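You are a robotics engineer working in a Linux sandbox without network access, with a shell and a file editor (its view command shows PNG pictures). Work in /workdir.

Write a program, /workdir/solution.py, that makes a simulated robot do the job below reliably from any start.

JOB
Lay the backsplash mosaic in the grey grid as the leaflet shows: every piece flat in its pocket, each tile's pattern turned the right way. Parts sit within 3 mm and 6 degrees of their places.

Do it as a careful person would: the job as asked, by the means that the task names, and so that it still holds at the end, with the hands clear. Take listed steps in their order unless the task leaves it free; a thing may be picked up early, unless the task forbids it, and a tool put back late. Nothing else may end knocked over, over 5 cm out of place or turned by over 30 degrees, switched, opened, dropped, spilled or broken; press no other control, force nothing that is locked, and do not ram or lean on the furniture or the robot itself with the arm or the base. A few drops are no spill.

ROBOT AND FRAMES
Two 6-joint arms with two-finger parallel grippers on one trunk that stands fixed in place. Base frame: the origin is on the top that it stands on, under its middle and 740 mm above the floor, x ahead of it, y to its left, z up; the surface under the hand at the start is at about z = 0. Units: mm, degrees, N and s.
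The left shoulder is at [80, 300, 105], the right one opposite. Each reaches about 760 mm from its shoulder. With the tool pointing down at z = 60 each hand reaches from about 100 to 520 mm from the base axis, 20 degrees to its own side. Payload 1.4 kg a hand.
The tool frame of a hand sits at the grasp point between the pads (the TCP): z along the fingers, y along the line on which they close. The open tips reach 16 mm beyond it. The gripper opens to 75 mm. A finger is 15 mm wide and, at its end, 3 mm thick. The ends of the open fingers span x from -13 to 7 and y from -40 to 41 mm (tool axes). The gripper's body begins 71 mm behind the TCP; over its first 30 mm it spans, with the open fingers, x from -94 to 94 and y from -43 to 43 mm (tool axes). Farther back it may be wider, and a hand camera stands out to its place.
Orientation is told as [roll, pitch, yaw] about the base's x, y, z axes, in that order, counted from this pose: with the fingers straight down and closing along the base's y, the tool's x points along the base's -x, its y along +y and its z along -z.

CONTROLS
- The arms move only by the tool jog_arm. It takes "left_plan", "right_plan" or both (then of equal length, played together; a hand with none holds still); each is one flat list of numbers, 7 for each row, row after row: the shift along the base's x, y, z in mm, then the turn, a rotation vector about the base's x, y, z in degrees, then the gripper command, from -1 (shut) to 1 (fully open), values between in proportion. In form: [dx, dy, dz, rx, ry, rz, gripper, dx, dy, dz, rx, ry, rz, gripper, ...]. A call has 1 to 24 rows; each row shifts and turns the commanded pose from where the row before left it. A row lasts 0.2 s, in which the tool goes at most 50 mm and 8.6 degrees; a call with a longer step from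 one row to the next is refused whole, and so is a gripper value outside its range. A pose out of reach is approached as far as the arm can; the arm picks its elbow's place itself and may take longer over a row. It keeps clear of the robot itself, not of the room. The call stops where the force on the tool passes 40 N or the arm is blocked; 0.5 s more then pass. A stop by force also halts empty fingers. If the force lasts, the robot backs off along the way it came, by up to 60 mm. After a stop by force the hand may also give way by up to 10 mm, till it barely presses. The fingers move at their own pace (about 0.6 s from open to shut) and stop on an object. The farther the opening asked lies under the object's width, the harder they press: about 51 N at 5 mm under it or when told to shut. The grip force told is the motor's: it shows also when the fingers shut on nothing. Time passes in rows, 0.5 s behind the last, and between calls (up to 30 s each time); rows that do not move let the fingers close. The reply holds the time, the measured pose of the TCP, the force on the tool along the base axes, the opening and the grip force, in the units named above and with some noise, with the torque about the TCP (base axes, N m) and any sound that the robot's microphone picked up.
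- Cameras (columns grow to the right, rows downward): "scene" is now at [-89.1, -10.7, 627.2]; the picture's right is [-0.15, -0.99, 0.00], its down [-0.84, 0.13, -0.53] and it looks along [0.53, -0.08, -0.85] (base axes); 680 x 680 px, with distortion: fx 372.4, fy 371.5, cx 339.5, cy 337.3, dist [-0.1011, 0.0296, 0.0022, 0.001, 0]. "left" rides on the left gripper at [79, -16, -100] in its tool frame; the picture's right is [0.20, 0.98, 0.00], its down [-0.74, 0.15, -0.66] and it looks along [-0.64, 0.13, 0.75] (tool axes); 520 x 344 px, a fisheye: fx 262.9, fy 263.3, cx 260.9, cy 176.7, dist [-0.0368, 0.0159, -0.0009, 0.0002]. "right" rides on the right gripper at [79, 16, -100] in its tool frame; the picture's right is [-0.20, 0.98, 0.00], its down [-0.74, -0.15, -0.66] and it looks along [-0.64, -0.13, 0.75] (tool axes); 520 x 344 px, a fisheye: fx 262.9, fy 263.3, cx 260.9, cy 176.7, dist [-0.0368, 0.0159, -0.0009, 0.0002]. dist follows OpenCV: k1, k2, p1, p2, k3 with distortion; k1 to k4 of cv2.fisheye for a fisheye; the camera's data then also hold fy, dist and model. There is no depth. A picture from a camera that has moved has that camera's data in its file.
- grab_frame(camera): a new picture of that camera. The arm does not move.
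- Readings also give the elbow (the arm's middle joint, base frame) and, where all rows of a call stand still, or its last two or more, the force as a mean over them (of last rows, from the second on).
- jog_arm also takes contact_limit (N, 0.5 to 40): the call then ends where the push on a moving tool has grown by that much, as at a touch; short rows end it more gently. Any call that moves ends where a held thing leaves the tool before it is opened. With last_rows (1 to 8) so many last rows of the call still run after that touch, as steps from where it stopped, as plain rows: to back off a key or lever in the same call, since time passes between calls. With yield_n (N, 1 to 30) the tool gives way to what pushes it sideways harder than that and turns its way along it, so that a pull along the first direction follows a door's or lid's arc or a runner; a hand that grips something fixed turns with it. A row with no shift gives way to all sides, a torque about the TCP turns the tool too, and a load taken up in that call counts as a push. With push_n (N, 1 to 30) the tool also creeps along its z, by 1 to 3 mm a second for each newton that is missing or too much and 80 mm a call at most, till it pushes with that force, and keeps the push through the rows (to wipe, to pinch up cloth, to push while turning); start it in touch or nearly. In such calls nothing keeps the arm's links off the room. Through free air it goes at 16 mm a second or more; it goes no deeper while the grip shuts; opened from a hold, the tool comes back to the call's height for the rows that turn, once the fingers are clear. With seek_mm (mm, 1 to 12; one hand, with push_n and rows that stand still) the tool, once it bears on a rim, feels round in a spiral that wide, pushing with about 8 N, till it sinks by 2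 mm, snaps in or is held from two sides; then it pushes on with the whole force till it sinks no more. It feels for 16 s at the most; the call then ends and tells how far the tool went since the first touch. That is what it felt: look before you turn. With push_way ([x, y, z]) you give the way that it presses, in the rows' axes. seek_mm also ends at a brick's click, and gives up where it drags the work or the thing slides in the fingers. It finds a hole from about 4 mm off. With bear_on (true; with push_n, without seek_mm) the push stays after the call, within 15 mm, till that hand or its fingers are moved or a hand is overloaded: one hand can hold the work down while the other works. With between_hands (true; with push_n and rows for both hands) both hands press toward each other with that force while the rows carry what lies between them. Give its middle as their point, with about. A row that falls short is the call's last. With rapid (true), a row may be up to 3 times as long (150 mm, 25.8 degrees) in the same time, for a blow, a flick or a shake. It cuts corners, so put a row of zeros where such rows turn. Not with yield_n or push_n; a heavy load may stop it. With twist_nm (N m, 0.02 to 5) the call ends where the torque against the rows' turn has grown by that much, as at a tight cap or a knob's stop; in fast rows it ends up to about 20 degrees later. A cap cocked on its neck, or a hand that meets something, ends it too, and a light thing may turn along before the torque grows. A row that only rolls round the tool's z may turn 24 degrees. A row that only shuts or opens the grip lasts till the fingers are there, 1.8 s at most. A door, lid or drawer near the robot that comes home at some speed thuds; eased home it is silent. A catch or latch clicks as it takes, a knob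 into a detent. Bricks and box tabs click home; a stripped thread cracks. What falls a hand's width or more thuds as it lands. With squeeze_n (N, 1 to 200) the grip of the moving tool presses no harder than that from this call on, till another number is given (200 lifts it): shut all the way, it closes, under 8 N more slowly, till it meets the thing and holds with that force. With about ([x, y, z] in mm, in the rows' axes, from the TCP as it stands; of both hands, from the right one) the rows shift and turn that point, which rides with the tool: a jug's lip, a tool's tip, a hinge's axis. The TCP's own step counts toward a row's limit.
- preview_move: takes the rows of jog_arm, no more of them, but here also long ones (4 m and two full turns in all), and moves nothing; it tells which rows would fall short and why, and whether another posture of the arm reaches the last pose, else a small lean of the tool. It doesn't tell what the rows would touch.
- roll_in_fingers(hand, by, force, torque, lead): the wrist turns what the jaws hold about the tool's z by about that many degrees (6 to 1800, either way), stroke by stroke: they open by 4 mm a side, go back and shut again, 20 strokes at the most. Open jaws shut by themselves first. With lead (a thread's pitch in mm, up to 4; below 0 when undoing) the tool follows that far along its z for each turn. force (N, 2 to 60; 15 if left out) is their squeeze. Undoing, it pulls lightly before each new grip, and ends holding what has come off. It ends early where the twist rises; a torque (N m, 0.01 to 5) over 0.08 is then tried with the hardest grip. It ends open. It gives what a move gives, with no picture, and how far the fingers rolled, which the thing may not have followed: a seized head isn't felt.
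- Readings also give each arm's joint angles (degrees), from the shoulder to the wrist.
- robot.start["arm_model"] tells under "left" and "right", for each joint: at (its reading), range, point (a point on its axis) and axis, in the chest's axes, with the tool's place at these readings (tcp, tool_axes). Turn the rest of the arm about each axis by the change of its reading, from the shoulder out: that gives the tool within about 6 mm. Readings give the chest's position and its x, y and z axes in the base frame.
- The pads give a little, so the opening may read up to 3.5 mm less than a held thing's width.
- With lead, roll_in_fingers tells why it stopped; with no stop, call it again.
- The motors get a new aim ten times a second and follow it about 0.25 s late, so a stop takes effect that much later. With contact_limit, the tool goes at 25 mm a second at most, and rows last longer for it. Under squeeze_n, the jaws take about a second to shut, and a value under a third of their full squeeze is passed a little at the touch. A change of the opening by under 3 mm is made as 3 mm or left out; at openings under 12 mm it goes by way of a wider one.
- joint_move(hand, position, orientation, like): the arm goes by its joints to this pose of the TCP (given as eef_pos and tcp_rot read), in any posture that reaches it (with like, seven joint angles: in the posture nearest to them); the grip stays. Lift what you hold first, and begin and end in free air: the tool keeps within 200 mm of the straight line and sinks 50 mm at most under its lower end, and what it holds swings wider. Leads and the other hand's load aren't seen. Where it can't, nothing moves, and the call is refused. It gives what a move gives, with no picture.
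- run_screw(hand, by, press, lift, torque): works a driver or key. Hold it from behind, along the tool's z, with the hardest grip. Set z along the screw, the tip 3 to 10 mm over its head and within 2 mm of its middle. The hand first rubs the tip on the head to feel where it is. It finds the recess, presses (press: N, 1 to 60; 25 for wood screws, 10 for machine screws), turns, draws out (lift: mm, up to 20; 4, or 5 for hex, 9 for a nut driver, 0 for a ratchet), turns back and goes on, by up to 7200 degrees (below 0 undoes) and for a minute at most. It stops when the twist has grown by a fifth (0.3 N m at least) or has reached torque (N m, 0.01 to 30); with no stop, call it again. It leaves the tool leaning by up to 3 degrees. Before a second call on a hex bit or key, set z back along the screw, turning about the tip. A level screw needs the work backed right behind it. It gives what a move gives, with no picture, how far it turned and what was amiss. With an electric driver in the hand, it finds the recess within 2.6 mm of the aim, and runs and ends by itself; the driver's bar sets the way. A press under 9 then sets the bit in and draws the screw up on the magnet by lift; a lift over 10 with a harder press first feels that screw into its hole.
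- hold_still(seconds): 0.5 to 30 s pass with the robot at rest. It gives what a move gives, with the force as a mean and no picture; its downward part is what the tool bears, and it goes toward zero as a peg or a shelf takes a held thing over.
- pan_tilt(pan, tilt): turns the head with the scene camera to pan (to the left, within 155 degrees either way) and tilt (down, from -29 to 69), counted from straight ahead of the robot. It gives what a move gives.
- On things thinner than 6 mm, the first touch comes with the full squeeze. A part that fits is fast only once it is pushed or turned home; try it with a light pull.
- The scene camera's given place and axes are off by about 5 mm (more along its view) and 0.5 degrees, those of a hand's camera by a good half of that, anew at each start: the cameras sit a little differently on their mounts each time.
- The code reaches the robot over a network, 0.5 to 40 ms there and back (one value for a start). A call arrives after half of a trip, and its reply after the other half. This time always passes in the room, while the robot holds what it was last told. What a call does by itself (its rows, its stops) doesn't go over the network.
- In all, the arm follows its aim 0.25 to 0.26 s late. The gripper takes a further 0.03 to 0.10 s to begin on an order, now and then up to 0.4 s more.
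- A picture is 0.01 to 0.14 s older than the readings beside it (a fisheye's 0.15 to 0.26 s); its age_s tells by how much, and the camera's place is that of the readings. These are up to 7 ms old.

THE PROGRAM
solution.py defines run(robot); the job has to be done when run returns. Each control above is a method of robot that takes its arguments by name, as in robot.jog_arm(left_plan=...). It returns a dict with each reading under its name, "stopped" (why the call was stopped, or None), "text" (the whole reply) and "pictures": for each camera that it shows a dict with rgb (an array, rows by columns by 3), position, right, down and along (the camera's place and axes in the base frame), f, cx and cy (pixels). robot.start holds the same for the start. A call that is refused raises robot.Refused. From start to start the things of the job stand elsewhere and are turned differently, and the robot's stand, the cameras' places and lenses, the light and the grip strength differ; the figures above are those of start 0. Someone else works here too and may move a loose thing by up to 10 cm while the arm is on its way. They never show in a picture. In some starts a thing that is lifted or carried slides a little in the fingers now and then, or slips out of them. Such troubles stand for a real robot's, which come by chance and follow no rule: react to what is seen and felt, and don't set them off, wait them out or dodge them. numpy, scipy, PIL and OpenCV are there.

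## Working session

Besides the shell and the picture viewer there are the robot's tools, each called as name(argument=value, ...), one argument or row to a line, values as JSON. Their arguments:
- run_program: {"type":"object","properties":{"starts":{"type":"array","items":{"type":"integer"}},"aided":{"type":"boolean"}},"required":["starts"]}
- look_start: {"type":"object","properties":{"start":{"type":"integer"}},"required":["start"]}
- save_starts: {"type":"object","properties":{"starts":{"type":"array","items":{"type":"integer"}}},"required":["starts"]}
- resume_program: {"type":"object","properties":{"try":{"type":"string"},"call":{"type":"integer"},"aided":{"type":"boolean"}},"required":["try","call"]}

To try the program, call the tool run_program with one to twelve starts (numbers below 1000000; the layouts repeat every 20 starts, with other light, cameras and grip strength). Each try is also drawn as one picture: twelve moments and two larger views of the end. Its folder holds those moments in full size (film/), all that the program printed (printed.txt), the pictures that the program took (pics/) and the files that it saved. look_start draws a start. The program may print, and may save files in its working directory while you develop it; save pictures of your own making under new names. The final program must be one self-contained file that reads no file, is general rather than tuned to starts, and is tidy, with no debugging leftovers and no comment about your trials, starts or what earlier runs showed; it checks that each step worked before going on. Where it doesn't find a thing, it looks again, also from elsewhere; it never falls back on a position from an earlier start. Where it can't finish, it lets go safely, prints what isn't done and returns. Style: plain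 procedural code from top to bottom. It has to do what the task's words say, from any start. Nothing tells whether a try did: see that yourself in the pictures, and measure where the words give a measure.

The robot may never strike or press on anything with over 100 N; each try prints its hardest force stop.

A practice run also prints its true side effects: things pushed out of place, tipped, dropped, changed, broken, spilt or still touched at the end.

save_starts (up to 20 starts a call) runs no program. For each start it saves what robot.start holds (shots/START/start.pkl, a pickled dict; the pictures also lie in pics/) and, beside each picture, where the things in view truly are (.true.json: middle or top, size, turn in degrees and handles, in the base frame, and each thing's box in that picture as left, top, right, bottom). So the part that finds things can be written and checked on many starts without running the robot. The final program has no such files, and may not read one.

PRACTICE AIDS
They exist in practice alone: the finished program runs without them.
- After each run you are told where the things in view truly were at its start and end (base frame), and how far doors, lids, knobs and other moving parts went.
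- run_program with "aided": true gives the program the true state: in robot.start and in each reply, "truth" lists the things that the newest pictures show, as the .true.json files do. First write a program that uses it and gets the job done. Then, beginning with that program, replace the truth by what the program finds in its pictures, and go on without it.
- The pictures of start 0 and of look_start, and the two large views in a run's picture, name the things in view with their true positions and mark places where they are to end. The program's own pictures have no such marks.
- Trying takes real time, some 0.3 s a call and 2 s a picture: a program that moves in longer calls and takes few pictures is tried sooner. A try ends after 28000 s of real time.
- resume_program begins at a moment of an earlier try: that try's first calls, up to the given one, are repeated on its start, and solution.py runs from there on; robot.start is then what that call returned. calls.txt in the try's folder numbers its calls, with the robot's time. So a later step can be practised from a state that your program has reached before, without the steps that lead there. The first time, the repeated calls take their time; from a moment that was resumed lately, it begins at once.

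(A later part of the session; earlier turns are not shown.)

```bash
cd /workdir && cat src/c_arm.py
```

```text
# ---------------------------------------------------------------- the arms

def make_arm(start, name):
    """An arm's state. Its errors are: 7 links by 6, sag and slack of 6 joints, and 6 that hold only locally."""
    model, chest = start['arm_model'][name], np.array(start['chest position'])
    home = pose_with_axes(chest + model['tcp'], model['tool_axes'])
    axes = unit(np.array(model['axis'])[JOINTS])
    sigmas = np.r_[8, 8, 8, 1.5, 1.5, 1.5, np.tile([2, 2, 2, 1.5, 1.5, 1.5], 6), [1] * 6, [0.06] * 6, [0] * 6]
    arm = dict(name=name, side=1 if name == 'left' else -1, home=home, axes=axes,
               points=np.vstack([chest + np.array(model['point'])[JOINTS], home[:3, 3]]),
               at=np.array(model['at'])[JOINTS], limits=np.array(model['range'])[JOINTS],
               senses=np.sign([axes[0, 2], -axes[5] @ home[:3, 2]]), covariance=spread(*sigmas),
               play=np.zeros(6), bias=np.zeros(6), opening=OPEN, held=None, mount=None, parked=False, ready=False)
    arm['limits'][2, 0] += 12
    set_errors(arm, np.r_[np.zeros(48), [0.08] * 6, np.zeros(6)])
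    take_readings(arm, start)
    arm['aim'], arm['q_seen'], arm['command'] = arm['q'], arm['q'], chain(arm, arm['q'])[0]
    return arm


def set_errors(arm, errors):
    links = errors[:42].reshape(7, 6) + np.outer(np.arange(7) == 6, errors[54:])
    arm['errors'], arm['links'] = errors, [motion_about(p, e) for p, e in zip(arm['points'], links)]


def chain(arm, q, links=(np.eye(4),) * 7):
    """The tool's pose at these joint angles, and how it changes with the joints and with the links' errors."""
    turns = Rotation.from_rotvec(arm['axes'] * np.radians(q - arm['at'])[:, None]).as_matrix()
    joints = np.tile(np.eye(4), (6, 1, 1))
    joints[:, :3, :3] = turns
    joints[:, :3, 3] = arm['points'][:6] - np.einsum('kij,kj->ki', turns, arm['points'][:6])
    frames = [links[0]]
    for joint, link in zip(joints, links[1:]):
        frames.append(frames[-1] @ joint @ link)
    pose, frames = frames[-1] @ arm['home'], np.array(frames)
    axes = frames[:, :3, :3].transpose(0, 2, 1)
    levers = pose[:3, 3] - np.einsum('kij,kj->ki', frames[:, :3, :3], arm['points']) - frames[:, :3, 3]
    by_links = np.zeros((7, 6, 6))
    by_links[:, :3, :3] = by_links[:, 3:, 3:] = axes
    by_links[:, 3:, :3] = np.radians(np.cross(axes, levers[:, None]))
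    by_joints = np.einsum('kij,ki->jk', by_links[:6, 3:], arm['axes'])
    return pose, by_joints, by_links.reshape(42, 6).T


def true_chain(arm, q, play=np.zeros(6)):
    """Like chain, for the arm as calibrated; the last part is how the pose changes with all the errors."""
    load, errors = chain(arm, q)[1][2] / 5, arm['errors']
    pose, by_joints, by_links = chain(arm, q + errors[42:48] * load - errors[48:54] * play, arm['links'])
    return pose, by_joints, np.c_[by_links, by_joints * load, -by_joints * play, by_links[:, 36:]]


def tool_pose(arm):
    return true_chain(arm, arm['q'], arm['play'])[0]


def solve(arm, goal, q=None, model=true_chain):
    """The joint angles for a pose of the tool, or None."""
    if q is None:
        x, y = goal[:2, 3] - arm['points'][0, :2]
        bearing = np.degrees(np.arctan2(y, x))
        roll = wrapped(np.degrees(np.arctan2(-goal[0, 1], goal[1, 1])) - bearing)
        q = np.array([bearing * arm['senses'][0], 25, 80, 70, 90, roll * arm['senses'][1]])
    for _ in range(15):
        pose, by_joints, _ = model(arm, q)
        error = difference(goal, pose)
        if np.abs(error).max() < 0.01:
            return q
        step = np.linalg.solve(by_joints.T @ by_joints + 1e-4 * np.eye(6), by_joints.T @ error)
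        q = q + step * min(1, 25 / np.abs(step).max())
    return None


def nearest(arm, goal, q, limits):
    """Joint angles near q and within these limits for a pose of the tool. If there are none, its turn gives way."""
    weights = np.diag([1, 1, 1, 0.2, 0.2, 0.2])
    for _ in range(5):
        pose, by_joints, _ = true_chain(arm, q)
        wanted = np.r_[weights @ difference(goal, pose), np.zeros(6)]
        q = q + lsq_linear(np.vstack([weights @ by_joints, 0.05 * np.eye(6)]), wanted, limits.T - q, 'bvls').x
    return q


def take_readings(arm, reply):
    """Note where the arm stands. The pose is told more finely than the joint angles, so they are taken from it."""
    name = arm['name']
    pose = pose_of(reply[name + '_eef_pos'])
    pose[:3, :3] = Rotation.from_euler('xyz', reply[name + '_tcp_rot'], degrees=True).as_matrix() @ DOWN
    coarse = np.array(reply[name + '_joint angles'])[JOINTS]
    fine = solve(arm, pose, coarse, chain)
    arm['q'], arm['gap'] = coarse if fine is None else fine, reply[name + '_finger_gap']


def rows_through(arm, aims):
    """The plan of a jog through these joint angles, and the pose that it leaves commanded.

    The robot rounds each row, so the rows are rounded here and the rest is carried over.
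    """
    command, rows = arm['command'], []
    for q in aims:
        row = difference(chain(arm, q)[0], command).round(1)
        command = motion_about(command[:3, 3], row) @ command
        rows += [*map(float, row), float(2 * arm['opening'] / OPEN - 1)]
    return {arm['name'] + '_plan': rows}, command


def jog(job, arm, aims, rest):
    """Command these joint angles and rest for some rows. False if the arm was stopped or fell short."""
    steps = [arm['aim']]
    for q in aims:
        row = difference(chain(arm, q)[0], chain(arm, steps[-1])[0])
        count = int(max(np.linalg.norm(row[:3]) / 30, np.linalg.norm(row[3:]) / 7)) + 1
        steps += list(np.linspace(steps[-1], q, count + 1)[1:])
    steps += [steps[-1]] * rest
    for first in range(1, len(steps), 24):
        part, before = steps[first:first + 24], arm['q']
        plan, command = rows_through(arm, part)
        try:
            reply = job['robot'].jog_arm(**plan)
        except job['robot'].Refused:
            print('   REFUSED', plan)  # DEBUG
            return False
        take_readings(arm, reply)
        # A call that ends early leaves the arm commanded to where it stands.
        ended = reply['stopped'] or 'out of reach' in reply['text']
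        arrived = not ended and np.abs(part[-1] - arm['q']).max() < 5
        note_jog(arm, before, part, reply, arrived)  # DEBUG
        # The slack in each joint lies to the side that the joint last came from.
        for q in part if arrived else ():
            follower = np.clip(before, q - 1.5 * LAG, q + 1.5 * LAG)
            arm['play'], before = np.clip(arm['play'] + (follower - before) / 0.1, -1, 1), follower
        arm['play'] = np.clip(arm['play'] + (arm['q'] - before) / 0.3, -1, 1)
        arm['aim'], arm['command'] = (arm['q'], chain(arm, arm['q'])[0]) if ended else (part[-1], command)
        arm['parked'] = False
        if not arrived:
            break
    if arm['held']:
        arm['held']['pose'] = tool_pose(arm) @ inverse(arm['held']['grip'])
    return arrived


def anchor(job, arm):
    """Command the present aim outright. Jogs only add up, and each one that ends early leaves a little doubt."""
    pose = chain(arm, arm['aim'])[0]
    turn = Rotation.from_matrix(pose[:3, :3] @ DOWN).as_euler('xyz', degrees=True)
    try:
        reply = job['robot'].joint_move(hand=arm['name'], position=pose[:3, 3].tolist(), orientation=turn.tolist(),
                                        like=np.insert(arm['aim'], 2, 0).tolist())
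    except job['robot'].Refused:
        print('   ANCHOR REFUSED')  # DEBUG
        return
    take_readings(arm, reply)
    arm['command'] = pose


def corners_of(kind):
    """A piece's four lower corners, in its own frame."""
    return np.array([(i / 2, j / 2, -1) for i in (-1, 1) for j in (-1, 1)]) * SIZE[kind]


def intrusion(job, tool, gap):
    """How far the hand reaches into the room that is kept free before the leaflet and beside it."""
    if len(job['things']) < 2:
        return -np.inf
    depths = []
    for points, before, beside in ((filled(HAND_CORNERS, 7), 8, 14), (np.vstack(finger_hulls(gap)), 4, 4)):
        _, y, z = apply(inverse(job['things'][1]['pose']) @ tool, points).T
        depths.append(np.minimum(before - z, np.maximum(beside + LEAFLET[1] - np.abs(y), -40 - z)).max())
    return max(depths)


def strain(job, arm, tool, gap):
    """How awkward a pose of the tool is for the arm: infinite if it is out of reach or too near the leaflet."""
    if np.linalg.norm(tool[:2, 3] - arm['points'][0, :2]) > 620 or apply(tool, HAND_CORNERS)[:, 2].min() < 35:
        return np.inf
    crowding = intrusion(job, tool, gap)
    q = solve(arm, tool) if crowding < 6 else None
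    if q is None:
        return np.inf
    room = np.minimum(q - arm['limits'][:, 0], arm['limits'][:, 1] - q)
    if room.min() < 3:
        return np.inf
    # The camera and the gripper's flanks have to keep away from the arm's own foot.
    parts = apply(tool, ((79, -16 * arm['side'], -100), (0, 42, -45), (0, -42, -45))) - np.r_[arm['points'][0, :2], 105]
    from_foot = np.linalg.norm(np.maximum(parts, (-np.inf, -np.inf, 0)), axis=1).min()
    nearness = np.maximum([q[2] - 132, 95 - from_foot, crowding + 12, crowding], 0) @ (0.3, 0.6, 0.3, 3)
    return np.sum((np.array([10, 10, 30, 6, 10, 10]) / room) ** 2) + nearness


def clear_of_leaflet(job, arm, poses):
    """These poses drawn back from the leaflet, with more at either end so that the hand backs away before it swings."""
    points, held = np.vstack([HAND_CORNERS, *finger_hulls(arm['opening'])]), arm['held']
    if held:
        points = np.vstack([points, apply(inverse(held['grip']), corners_of(held['kind']))])
    to_leaflet = inverse(job['things'][1]['pose'])
    needed = np.clip([28 - 1.2 * apply(to_leaflet @ pose, points)[:, 2].min() for pose in poses], 0, 120)
    rows = np.arange(len(poses))
    backs = (needed - 8 * np.abs(rows - rows[:, None])).max(1)
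    steps = [(poses[0], back) for back in np.arange(0, backs[0], 10)] + list(zip(poses, backs))
    steps += [(poses[-1], back) for back in np.arange(0, backs[-1], 8)[::-1]]
    return [pose_of((-back, 0, 0)) @ pose for pose, back in steps]


def route(job, arm, goal):
    """Joint angles, row by row, that swing the tool round the arm's foot to the goal; None if there are none."""
    here, end, foot = tool_pose(arm), solve(arm, goal), np.r_[arm['points'][0, :2], 0]
    if end is None:
        return None
    swing = (end - arm['q'])[[0, 5]] @ arm['senses']
    rest = difference(pose_of(turn=(0, 0, -swing)) @ goal, here)[3:]
    polar = [np.array([np.arctan2(y, x), np.hypot(x, y), z]) for x, y, z in (here[:3, 3] - foot, goal[:3, 3] - foot)]
    span = max(np.linalg.norm(goal[:3, 3] - here[:3, 3]) / 20, (here[2, 3] - goal[2, 3]) / 8,
               (abs(swing) + np.linalg.norm(rest)) / 5.5)
    poses, path = [], [arm['q']]
    for share in np.linspace(0, 1, int(span + 2.7)):
        share -= 0.07 * np.sin(2 * np.pi * share)
        angle, radius, height = polar[0] + share * (polar[1] - polar[0])
        pose = pose_of(turn=(0, 0, share * swing)) @ pose_of(turn=share * rest) @ here
        pose[:3, 3] = foot + (radius * np.cos(angle), radius * np.sin(angle), height)
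        poses.append(pose)
    wide_move = np.linalg.norm((goal - here)[:2, 3]) > 30 or abs(swing) > 10
    if job['things'] and wide_move and min(here[2, 3], goal[2, 3]) > 58:
        poses = clear_of_leaflet(job, arm, poses)
    limits = arm['limits'] + (1.5, -1.5)
    limits[2, 0] = max(limits[2, 0], min(35, arm['q'][2], end[2]))
    for pose in poses[1:-1]:
        path.append(nearest(arm, pose, path[-1], limits))
    return path[1:] + [np.clip(end, *limits.T)]


def move(job, arm, goal, opening=None, rest=0):
    """Take the tool to a pose, to within a millimetre or two."""
    arm['opening'] = arm['opening'] if opening is None else opening
    path = route(job, arm, goal)
    if path is None:
        return False
    last_leg = path[-1] - ([arm['q']] * 3 + path)[-4]
    lead = arm['bias'] * 0.5 + np.clip(last_leg / 0.3, -1, 1) * LAG
    return jog(job, arm, [q + lead for q in path], rest)


def settle(job, arm, goal, within):
    """Come down onto a pose close by; False if something is in the way.

    The joints always come from the same side, so that friction always costs the same.
    """
    q = solve(arm, goal, arm['q'])
    if q is None:
        return False
    by_joints = chain(arm, q)[1]
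    up = np.linalg.solve(by_joints, (0, 0, 4, 0, 0, 0))
    way = -np.sign(up)
    # The foot and the wrist come from opposite sides, so that the tool hardly strays sideways.
    way[[0, 4, 5]] = 1, -np.sign(by_joints[:3, 0] @ by_joints[:3, 4]), 1
    back = -way * np.maximum(np.abs(up), 2.5 * LAG + 0.25)
    high = 0
    for attempt in range(10):
        aim = q + way * (LAG + arm['errors'][48:54]) + arm['bias']
        if not jog(job, arm, [aim + share * back for share in (1, 1, 0.6, 0.25, 0)], 2):
            return False
        arm['play'] = way
        error = difference(goal, tool_pose(arm))
        note_settle(arm, q, way, error)  # DEBUG
        high = high + 1 if error[2] < -2 else 0
        if high > 1 or error[2] < -3.5 or np.linalg.norm(error[:2]) > 4:
            jog(job, arm, [aim + back], 1)
            return False
        step = np.clip(np.linalg.solve(by_joints, error), -0.4, 0.4)
        arm['bias'] = np.clip(arm['bias'] + (0.5 if attempt else 0.4) * step, -1, 1)
        if np.abs(error / (1, 1, 1.8, 1.2, 1.2, 0.9)).max() < within * (1 + 0.08 * attempt):
            break
    return True


def set_fingers(job, arm, opening):
    arm['opening'] = opening
    return jog(job, arm, [arm['aim']], 2)


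def pointing_down(place, yaw, lean=0):
    """A pose of the tool. With a positive lean the fingers point ahead, to the camera's side."""
    pose = level_pose(place, yaw) @ pose_of(turn=(0, lean, 0))
    pose[:3, :3] = pose[:3, :3] @ DOWN
    return pose


def rise(job, arm, height):
    """Lift the tool straight up to at least this height."""
    here = tool_pose(arm)
    return here[2, 3] > height - 3 or move(job, arm, raised(here, height - here[2, 3]))


def park(job, arm):
    """Swing the arm out to its own side, clear of the work and of the head's view."""
    yaw = 110 * arm['side']
    place = apply(level_pose(arm['points'][0] * (1, 1, 0), yaw), (300, 0, 170))
    for height in (100, 140):
        if not arm['parked']:
            rise(job, arm, height)
            arm['parked'] = move(job, arm, pointing_down(place, yaw, -20), OPEN)


def make_room(job, arm):
    for other in job['arms']:
        if other is not arm:
            park(job, other)


def take_picture(job, camera):
    reply = job['robot'].grab_frame(camera=camera)
    view = view_of(reply['pictures'][camera])
    view['truth'] = job['truth'] = reply.get('truth')  # DEBUG
    job['shots'] = view['number'] = job.get('shots', 0) + 1  # DEBUG
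    return view


def landmarks(job):
    """The indices of the grid and of the tiles and strips that lie in it."""
    return [i for i, thing in enumerate(job['things']) if i == 0 or thing.get('pocket') and thing['kind'] not in CORNERS]


def look(job, arm):
    """A picture of the hand's camera, after which the arm's calibration is renewed on what shows of the grid."""
    view = take_picture(job, arm['name'])
    mask_hand(view, arm['mount'], arm['gap'])
    view['located'] = recalibrate(job, arm, view, 0.65) or recalibrate(job, arm, view, 0.7, 3)
    if arm['held']:
        arm['held']['pose'] = tool_pose(arm) @ inverse(arm['held']['grip'])
    return view


def recalibrate(job, arm, view, needed, doubt=0):
    """One step of a Kalman filter on the arm's errors. Sets the view's pose; False if the grid wasn't made out."""
    kept = np.r_[np.ones(54), [0.9 * np.exp(-np.abs(arm['q'] - arm['q_seen']).max() / 8)] * 6]
    set_errors(arm, arm['errors'] * kept)
    local = np.r_[np.zeros(54), [0.7] * 3, [0.15] * 3]
    arm['covariance'] = arm['covariance'] * np.outer(kept, kept) + spread(*local * np.sqrt(1 - kept ** 2))
    arm['q_seen'], covariance = arm['q'], arm['covariance'] + spread(*2 * doubt * local)
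    pose, _, by_errors = true_chain(arm, arm['q'], arm['play'])
    view['pose'], expected = pose @ arm['mount'], by_errors @ covariance @ by_errors.T
    sigma = np.sqrt(np.diag(expected))
    reaches = [r for r in (40, 28, 18, 10) if r < 4 * sigma[:3].max() + 8 * sigma[3:].max()] + [6, 3, 2]
    best = None
    for x, y in ((0, 0), (1, 1), (1, -1), (-1, 1), (-1, -1)):
        start = 1.3 * sigma * (x, y, 0, 0, 0, 0)
        fit = align_things([view], job['things'], landmarks(job), pose[:3, 3], expected, reaches, start)
        if fit and fit['count'] > 70 and (not best or fit['share'] > best['share']):
            best = fit
        if not fit or fit['share'] > 0.85 or len(reaches) == 3:
            break
    note('grid', view, best or fit, job, arm)  # DEBUG
    if not best or best['share'] < needed:
        return False
    gain = covariance @ by_errors.T @ np.linalg.inv(expected)
    arm['covariance'] = covariance - gain @ (expected - best['covariance']) @ gain.T
    for _ in range(3):
        set_errors(arm, arm['errors'] + gain @ difference(inverse(best['motion']) @ pose, tool_pose(arm)))
    view['pose'] = tool_pose(arm) @ arm['mount']
    return True


def tour(job, arm, count):
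    """Take the hand to so many places from which its camera sees the grid, and halt at each."""
    grid, side = job['things'][0]['pose'], arm['side']
    stations = ((0, 20, 115, 0, -10), (-30, 70, 90, -45, -5), (20, 90, 95, -90, -15), (50, 40, 85, 10, -15),
                (-50, 0, 80, -20, 0), (-10, 60, 100, 40, -5), (0, 100, 110, -60, -20), (-40, 100, 100, 0, -10))
    make_room(job, arm)
    rise(job, arm, 75)
    for x, y, z, yaw, lean in stations:
        place = apply(grid, (x, side * y, 0)) * (1, 1, 0) + (0, 0, z)
        poses = [pointing_down(place + (0, side * out, 0), side * yaw, lean) for out in range(0, 151, 30)]
        poses = [pose for pose in poses if strain(job, arm, pose, OPEN) < 12]
        if poses and count and move(job, arm, poses[0], OPEN, 3):
            count -= 1
            yield


def calibrate(job, arm):
    """Look at the grid from several sides; find the camera's place on the hand and the arm's errors."""
    shots = [(take_picture(job, arm['name']), arm['q'], arm['play']) for _ in tour(job, arm, 6)]
    if len(shots) < 3:
        return False
    view, q, _ = shots[0]
    nominal = inverse(chain(arm, q)[0]) @ view['pose']
    steady = dict(view, image=np.median([shot[0]['image'] for shot in shots], axis=0))
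    mounts = (find_mount(picture, nominal) for picture in [steady] + [shot[0] for shot in shots])
    arm['mount'] = next((mount for mount in mounts if mount is not None), nominal)
    # A view that was matched wrongly makes the others fail, so each is tried as the first.
    trials = []
    for first in range(len(shots)):
        trial, left = dict(arm), shots[first:] + shots[:first]
        for shot in left * 2:
            view, trial['q'], trial['play'] = shot
            mask_hand(view, arm['mount'], OPEN)
            if any(shot is other for other in left) and recalibrate(job, trial, view, 0.8):
                left = [other for other in left if other is not shot]
        trials.append((len(left), first, trial))
        if not left:
            break
    unmatched, _, trial = min(trials)
    arm.update(trial, q=arm['q'], play=arm['play'])
    print('calibrated', arm['name'], [t[0] for t in trials], len(shots), difference(arm['mount'], nominal))  # DEBUG
    return len(shots) - unmatched >= 3
```

```bash
cd /workdir && sed -n 1,380p src/d_job.py
```

```text
# ---------------------------------------------------------------- finding the things

def pieces(job):
    return job['things'][2:]


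def upright(kind):
    return 'corner' if kind in CORNERS else kind


def loose(job, kind=None):
    return [piece for piece in pieces(job) if not piece['pocket'] and kind in (None, upright(piece['kind']))]


def others(job, piece):
    return [thing for thing in job['things'] if thing is not piece]


def missing(job, kind):
    return sum(p['kind'] == kind for p in job['pockets']) - sum(upright(p['kind']) == kind for p in pieces(job))


def give_up_on(job, piece):
    """Forget a piece that isn't where it seemed to be, and distrust that place."""
    job['doubts'].append((upright(piece['kind']), piece['pose'][:2, 3]))
    job['things'] = others(job, piece)


def overlap(a, b):
    """The larger of the shares by which two pieces cover each other, seen from above."""
    def covered(one, other):
        points = apply(inverse(other['pose']) @ one['pose'], footprint(one['kind']))
        return np.mean((np.abs(points[:, :2]) < np.array(SIZE[other['kind']][:2]) / 2 + 3).all(1))

    return max(covered(a, b), covered(b, a))


def in_grid(job, piece):
    points = apply(inverse(job['things'][0]['pose']) @ piece['pose'], footprint(piece['kind']))
    return (np.abs(points[:, :2]) < GRID_OUTSIDE).all(1).any()


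def ready_arms(job):
    return [arm for arm in job['arms'] if arm['ready']]


def head_views(job):
    """Pictures of the head's camera: first as it stood at the start, then turned to either side."""
    make_room(job, None)
    pan, tilt = job['robot'].start['head pan, tilt']
    for turn in (0, -25, 25):
        job['robot'].pan_tilt(pan=pan + turn, tilt=tilt)
        job['robot'].hold_still(seconds=0.5)
        view = take_picture(job, 'scene')
        if job['things']:
            fit = align_things([view], job['things'], landmarks(job), view['pose'][:3, 3],
                               spread(6, 6, 6, 0.6, 0.6, 0.6), (8, 5, 3, 2))
            note('head', view, fit, job)  # DEBUG
            if fit and fit['share'] > 0.6:
                view['pose'] = inverse(fit['motion']) @ view['pose']
        yield view


def hand_views(job):
    """Pictures of the hands' cameras from all over the board."""
    for arm in ready_arms(job):
        make_room(job, arm)
        rise(job, arm, 120)
        for x, y in ((-90, 450), (90, 450), (90, 250), (-90, 250), (-90, 50), (90, 50)):
            place = apply(job['things'][0]['pose'], (x, y * arm['side'], 120 - FLOOR))
            poses = [pointing_down(place, yaw, -20) for yaw in range(-90, 91, 30)]
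            pose = min(poses, key=lambda pose: strain(job, arm, pose, OPEN))
            if strain(job, arm, pose, OPEN) < 12 and move(job, arm, pose, OPEN, 2):
                yield look(job, arm)


def find_grid(job):
    """Find the grid and the leaflet that leans behind it."""
    for view in head_views(job):
        for score, pose in search(view, 'grid', np.array([300, 0, FLOOR]), 300)[:1]:
            fit = align_things([view], [dict(kind='grid', pose=pose)], [0], pose[:3, 3],
                               spread(8, 8, 8, 0.3, 0.3, 3), (5, 3, 2, 2))
            if score < 0.6 or not fit or fit['share'] < 0.6:
                continue
            # The camera's place is least sure along its view; the grid's known height settles it.
            seen, along = fit['motion'] @ pose, view['pose'][:3, 2]
            grid = level_pose(seen[:3, 3] + along * (FLOOR - seen[2, 3]) / along[2], yaw_of(seen))
            view['pose'], leaflets = grid @ inverse(seen) @ view['pose'], []
            for y in range(-120, 121, 40):
                foot = grid @ pose_of((BOARD_OUTSIDE[0] + 15, y, -FLOOR), (0, -LEAFLET_TILT, 0))
                guess = foot @ pose_of((LEAFLET[0], 0, 0))
                fit = align_things([view], [dict(kind='leaflet', pose=guess)], [0], guess[:3, 3],
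                                   spread(20, 30, 0.1, 0.1, 0.1, 2), (14, 8, 4, 3, 2))
                leaflets += [(fit['share'], fit['motion'] @ guess)] if fit else []
            share, leaflet = max(leaflets, key=lambda match: match[0], default=(0, None))
            print('grid', grid[:3, 3], yaw_of(grid), 'leaflet', share, apply(inverse(grid) @ leaflet, (-150, 0, 0)))  # DEBUG
            if share > 0.3:
                job['things'] = [dict(kind='grid', pose=grid), dict(kind='leaflet', pose=leaflet)]
                return True
    return False


def collect(job, view):
    """Add those of the missing pieces that show in this picture."""
    grid, leaflet = job['things'][:2]
    eye, found = view['pose'][:3, 3], []
    for kind in (kind for kind in SIZE if missing(job, kind)):
        top = (BOARD if kind == 'corner' else STAND) + SIZE[kind][2] - FLOOR
        for centre in ((x, y, top) for x in (-150, 30, 210) for y in range(-450, 451, 180)):
            for score, pose in search(view, kind, apply(grid['pose'], centre), 92):
                place = apply(inverse(grid['pose']), pose[:3, 3])
                doubts = sum(k == kind and np.linalg.norm(p - pose[:2, 3]) < 20 for k, p in job['doubts'])
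                doubts += trace(eye, unit(pose[None, :3, 3] - eye), [leaflet])[0][0] == 0
                doubts += np.max(np.abs(place[:2]) - BOARD_OUTSIDE) > 40
                if kind == 'corner' and np.max(np.abs(place[:2]) - BOARD_OUTSIDE) > 2:
                    pose[:3, 3] += (pose[:3, 3] - eye) * BOARD / (eye[2] - pose[2, 3])
                found.append((score - 0.1 * doubts, dict(kind=kind, pose=pose, pocket=None, tried=[], examined=False)))
    for score, piece in sorted(found, key=lambda match: -match[0]):
        clash = any(overlap(piece, p) > (0.3 if not p['pocket'] or COLOUR[p['kind']] == COLOUR[piece['kind']] else 0.9)
                    for p in pieces(job))
        if score > 0.55 and missing(job, piece['kind']) and not clash:
            job['things'].append(piece)
            print('  survey', piece['kind'], round(score, 2), piece['pose'][:2, 3].round(), round(yaw_of(piece['pose'])))  # DEBUG


def survey(job, kinds):
    """Look for the missing pieces of these kinds: with the head's camera, then with those of the hands."""
    for views in (head_views, hand_views):
        for view in views(job):
            collect(job, view)
            if not any(missing(job, kind) for kind in kinds):
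                return


def refine(views, things, kind, pose, covariance, reaches=()):
    """Align a piece among these things from this pose on. Gives its pose and the share of its edges that were found."""
    if kind in CORNERS:
        return note_corner(kind, views, things, pose, align_corner(views, things, kind, pose, covariance))  # DEBUG
        return align_corner(views, things, kind, pose, covariance)
    fit = align_things(views, things + [dict(kind=kind, pose=pose)], [len(things)], pose[:3, 3], covariance, reaches)
    note(kind, views, fit, dict(things=things), start=pose)  # DEBUG
    return (fit['motion'] @ pose, fit['share']) if fit else (pose, 0)


def put_on_ground(view, things, kind, pose, height):
    """A piece's distance is the least sure part of its pose: if it lies about level on something, that settles it.

    In doubt, it is still at the height at which it was last seen.
    """
    eye, choices = view['pose'][:3, 3], []
    for level in (0, BOARD, FLOOR, STAND):
        lift = level + SIZE[kind][2] - pose[2, 3]
        flat = level_pose(pose[:3, 3] + (pose[:3, 3] - eye) * lift / (pose[2, 3] - eye[2]), yaw_of(pose))
        under = np.median(heights_under(apply(flat, footprint(kind)), things))
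        if abs(under - (BOARD if level == STAND else level)) < 1:
            choices.append((abs(lift) + 0.4 * abs(flat[2, 3] - height), abs(lift), level, flat))
    _, lift, _, flat = min(choices, default=(0, np.inf, 0, None))
    if lift > (3 if kind in TILES else 7) or tilt_of(pose) > (3 if kind in TILES else 6):
        return pose, 0
    return refine([view], things, kind, flat, spread(2, 2, 0.7 if kind in TILES else 0.2, 0.3, 0.3, 2), (3, 2, 2))


def candidates_in(job, view, piece):
    """The likeliest level poses of a piece in a picture of the hand, at or near where it was last seen."""
    kind, place = piece['kind'], piece['pose'][:3, 3]
    twins = [p for p in others(job, piece) if COLOUR[p['kind']] == COLOUR[kind]]
    matches = [(score - 0.001 * np.linalg.norm(pose[:3, 3] - place), pose) for score, pose in search(view, kind, place, 115)
               if all(overlap(dict(piece, pose=pose), twin) < 0.7 for twin in twins)]
    return sorted(matches, key=lambda match: -match[0])[:3]


def mistaken(job, views, piece):
    """Whether the pictures show that what was taken for a strip of one length is something else."""
    if piece['kind'] not in STRIPS or in_grid(job, piece):
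        return False
    print('   faults', [strip_faults(view, piece['kind'], piece['pose']) for view in views])  # DEBUG
    return np.mean([strip_faults(view, piece['kind'], piece['pose']) >= 1 for view in views]) > 0.5


def locate(job, view, piece):
    """Find a piece that lies level in a picture of the hand."""
    kind, things = piece['kind'], others(job, piece)
    for score, guess in candidates_in(job, view, piece):
        free, free_share = refine([view], things, kind, guess, spread(6, 6, 6, 1.5, 1.5, 8), (10, 6, 4, 3, 2, 2))
        pose, share = put_on_ground(view, things, kind, free, piece['pose'][2, 3])
        print('   locate', kind, round(score, 2), round(free_share, 2), difference(free, piece['pose']), free[2, 3].round(1), round(share, 2), pose[2, 3].round(1))  # DEBUG
        if (score > 0.4 and share > max(0.6, free_share - 0.15) and score + share > 1.25
                and not mistaken(job, [view], dict(piece, pose=pose))):
            piece['pose'] = turned_towards(pose, piece['pose'], SYMMETRY[kind])
            return True
    return False


def look_round(job, arm, place, count):
    """Pictures of a place from up to so many sides."""
    here, stations = tool_pose(arm), []
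    for turn in (0, 50, -50, 100, -100, 150, -150):
        yaw = np.degrees(np.arctan2(-here[0, 1], here[1, 1])) + turn
        poses = [(back / 10 + abs(lean) / 10, pointing_down(np.r_[place[0] - back, place[1], max(66, place[2] + 34)], yaw, lean))
                 for back in (0, 40) for lean in (0, -15, 15, -30, 30) if len(stations) < count]
        cost, pose = min(((cost + strain(job, arm, pose, OPEN), pose) for cost, pose in poses
                          if intrusion(job, pose, OPEN) < -8), key=lambda option: option[0], default=(np.inf, None))
        stations += [(turn, pose)] if cost < 18 else []
    if stations:
        make_room(job, arm)
        rise(job, arm, 64)
    return [look(job, arm) for _, pose in sorted(stations) if move(job, arm, pose, OPEN, 2)]


def corner_fits(views, things, pose):
    """Fits of a corner piece that stands or lies on its side, level or tilted. The unlikelier ones are marked down."""
    ground = np.median(heights_under(apply(pose, footprint('corner')), things))
    for kind, turn in (('corner', 0), ('toppled', 0), ('toppled', 90)):
        doubt = (0.15 if ground > BOARD else 0.08 if ground else 0) * (kind == 'toppled')
        flat = level_pose(np.r_[pose[:2, 3], ground + SIZE[kind][2]], yaw_of(pose) + turn)
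        flat, share = refine(views, things, kind, flat, spread(3.5, 3.5, 0.3 if ground == FLOOR else 1.5, 0.1, 0.1, 12))
        yield share - doubt, kind, flat
        for guess in (flat, pose @ level_pose((0, 0, 0), turn)):
            tilted, share = refine(views, things, kind, guess, spread(2.5, 2.5, 2.5, 13, 13, 6))
            yield share - doubt - (0.06 if ground > BOARD else 0.15), kind, tilted


def best_fit(views, things, kind, pose):
    """Fit a piece that may lie anyhow near this pose. Gives the share of its edges that were found, its kind and pose."""
    if kind in CORNERS:
        return max(corner_fits(views, things, pose), key=lambda fit: fit[0])
    changes, fits = np.diag([4, 4, 7, 14, 14, 6]), []
    for change in np.vstack([np.zeros(6), changes, -changes]):
        guess = pose @ pose_of(change[:3], change[3:])
        fitted, share = refine(views, things, kind, guess, spread(4, 4, 4, 7, 7, 6), (7, 5, 3, 2, 2))
        fits.append((share, kind, fitted))
        if share > 0.85:
            break
    return max(fits, key=lambda fit: fit[0])


def sightings(job, views, piece):
    """Likely poses of a piece, best first. Where two pictures show it, the lines of sight tell its height."""
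    seen = [(score, pose, view['pose'][:3, 3]) for view in views for score, pose in candidates_in(job, view, piece)[:2]]
    found = [(score, pose) for score, pose, _ in seen if score > 0.4]
    for (score, pose, eye), (other_score, other, other_eye) in combinations(sorted(seen, key=lambda s: -s[0]), 2):
        rays = np.c_[pose[:3, 3] - eye, other_eye - other[:3, 3]]
        lengths = np.linalg.lstsq(rays, other_eye - eye, rcond=None)[0]
        place, gap = eye + lengths[0] * rays[:, 0], other_eye - eye - rays @ lengths
        if np.linalg.norm(gap) < 5 and 5 < place[2] < 65:
            found.append((score + 0.4 * other_score, level_pose(place + gap / 2, yaw_of(pose))))
    poses = []
    for _, pose in sorted(found, key=lambda match: -match[0]):
        if all(np.abs(difference(pose, turned_towards(p, pose, SYMMETRY[piece['kind']]))).max() > 5 for p in poses):
            poses.append(pose)
    return poses[:4]


def effort(arm, place):
    return np.linalg.norm(arm['points'][0] - place) + 0.3 * np.linalg.norm(tool_pose(arm)[:3, 3] - place)


def examine(job, piece):
    """Look at a piece from several sides and find how it lies. It is forgotten if it isn't found there or nearby."""
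    things = others(job, piece)
    for arm in sorted(ready_arms(job), key=lambda arm: effort(arm, piece['pose'][:3, 3])):
        for _ in range(2):
            views = look_round(job, arm, piece['pose'][:3, 3], 5 if piece['kind'] in CORNERS else 3)
            if len(views) < 2:
                break
            share, kind, pose = best_fit(views, things, piece['kind'], piece['pose'])
            good = 1.1 if kind in CORNERS else 0.75
            for guess in sightings(job, views, piece) if share < good else ():
                if share < good:
                    fit = best_fit(views, things, piece['kind'], guess)
                    share, kind, pose = fit if fit[0] > share + 0.03 else (share, kind, pose)
            moved = np.linalg.norm((pose - piece['pose'])[:2, 3])
            print('   examine', kind, round(share, 2), difference(pose, piece['pose']), pose[:3, 3], round(tilt_of(pose), 1), [v['number'] for v in views], [v['located'] for v in views])  # DEBUG
            tell_truth(job, arm, pose, views)  # DEBUG
            piece.update(kind=kind, pose=pose, examined=True)
            if moved < 30:
                if share > 0.6 and not mistaken(job, views, piece):
                    return True
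                break
    give_up_on(job, piece)
    return False


# ---------------------------------------------------------------- choosing piece, arm and grip

def wide(job, kind, tool):
    """The opening at which the fingers leave a piece in full view, or less if the leaflet is too near this grip."""
    gaps = np.linspace(62 if kind in CORNERS else OPEN, SIZE[kind][1] + 14, 4)
    bearable = max(-3, intrusion(job, raised(tool, 14), gaps[-1]) + 1)
    return next(gap for gap in gaps if intrusion(job, raised(tool, 14), gap) <= bearable)


def grip_of(kind, yaw, lean):
    """The tool's pose in a piece's frame. The tips take only its top, and a strip so that an end lies under the camera."""
    depth = (4.0 if kind in TILES else 7.5) - 3.2 * abs(np.sin(np.radians(lean)))
    along = 60 - SIZE[kind][0] / 2 if kind in STRIPS else 0
    return pointing_down(apply(level_pose((0, 0, -depth), yaw), (along, 0, 0)), yaw, lean) @ pose_of(-np.array(TIP))


def tool_on(piece, grip):
    """The tool's pose for a grip. It doesn't follow the sideways tilt of a narrow piece, which the pads will right."""
    tool = piece['pose'] @ grip
    roll = 0 if piece['kind'] in TILES else np.degrees(np.arcsin(tool[2, 1]))
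    return motion_about(apply(tool, TIP), np.r_[0, 0, 0, roll * unit(np.cross((0, 0, 1), tool[:3, 1]))]) @ tool


def finger_room(tool, least, most, things):
    """The least height of the fingers above these things while they move between two openings."""
    points = [(x, side * (gap / 2 + out), z) for side in (-1, 1) for gap in np.linspace(least, most, 4)
              for back, thick, z in ((-8, 4.5, 16), (-15, 6, 6)) for x in np.linspace(back, 7, 5) for out in (1, thick)]
    points = apply(tool, points)
    return np.min(points[:, 2] - heights_under(points, things))


def approach(job, piece, grip):
    """How the fingers get at a piece between its neighbours: the cost, the opening and the tool's pose."""
    width, things, tool = SIZE[piece['kind']][1], others(job, piece), tool_on(piece, grip)
    options = []
    for air in (14, 8, 4):
        lift = max(0, 0.5 - finger_room(tool, width, width + air + 2, things))
        cost = 0.5 * (14 - air) + 2 * lift if lift < (1.5 if piece['kind'] in TILES else 4.6) else np.inf
        options.append((cost, width + air, raised(tool, lift)))
    return min(options, key=lambda option: option[0])


def release_height(job, piece, tool):
    """How far above this pose the tool has to stay for its fingers to open clear of the neighbours."""
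    width = SIZE[piece['kind']][1]
    return max(0, 1 - finger_room(tool, width, width + 8, others(job, piece)))


def grip_costs(job, thing, picking):
    """The cost of each grip (arm, lean, yaw) on a loose piece, or on one at the place where it is let go."""
    kind, costs = thing['kind'], {}
    for yaw, lean in product((0, 90, 180, 270), (0, -7, 7, -14, 14, -22, 22, -30, 30)):
        if SYMMETRY[kind] == 180 and yaw % 180:
            continue
        grip = grip_of(kind, yaw, lean)
        extra, _, tool = approach(job, thing, grip)
        if not picking:
            tool = thing['pose'] @ grip
            extra = 0.3 * release_height(job, thing, tool)
        opening = wide(job, kind, tool)
        for arm in ready_arms(job):
            cost = extra + (lean / 10) ** 2 + 0.2 * (OPEN - opening)
            for height, gap in ((0, SIZE[kind][1] + 14), (14, opening), (HOVER, opening)):
                cost += 0.7 * strain(job, arm, raised(tool, height), gap) if cost < np.inf else 0
            if cost < np.inf:
                costs[arm['name'], lean, yaw] = cost
    return costs


def make_plan(job, cost, piece, key, **goal):
    """A plan to take a piece with a grip (arm, lean, yaw). What has been tried before is less promising."""
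    name, lean, yaw = key
    return dict(goal, cost=cost + 3 * len(piece['tried']) + 6 * piece['tried'].count((name, yaw)), piece=piece,
                tag=(name, lean, yaw, round(float(cost), 1)),  # DEBUG
                key=(name, yaw), grip=grip_of(piece['kind'], yaw, lean),
                arm=next(arm for arm in job['arms'] if arm['name'] == name))


def direct_plans(job, pocket):
    """Ways to fill a pocket, best first, with the piece that suits it when all of its kind are shared out."""
    kind = pocket['kind']
    candidates = [piece for piece in loose(job) if piece['kind'] == kind]
    pockets = [pocket] + [p for p in job['pockets'] if p['kind'] == kind and not p['piece'] and p is not pocket]
    picks = [grip_costs(job, piece, True) for piece in candidates]
    drops = [grip_costs(job, p, False) for p in pockets]

    def pairings(pick, drop):
        return [(a + b, key, end[2] - key[2]) for (key, a), (end, b) in product(pick.items(), drop.items())
                if key[:2] == end[:2] and (end[2] - key[2]) % SYMMETRY[kind] == 0]

    table = [[pairings(pick, drop) for pick in picks] for drop in drops]
    costs = np.array([[min(min(ways)[0], 200) if ways else 300 for ways in row] for row in table])
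    plans = []
    for index, piece in enumerate(candidates):
        rest = np.delete(costs[1:], index, axis=1)
        for cost, key, turn in table[0][index]:
            target = pocket['pose'] @ level_pose((0, 0, 0), turn)
```

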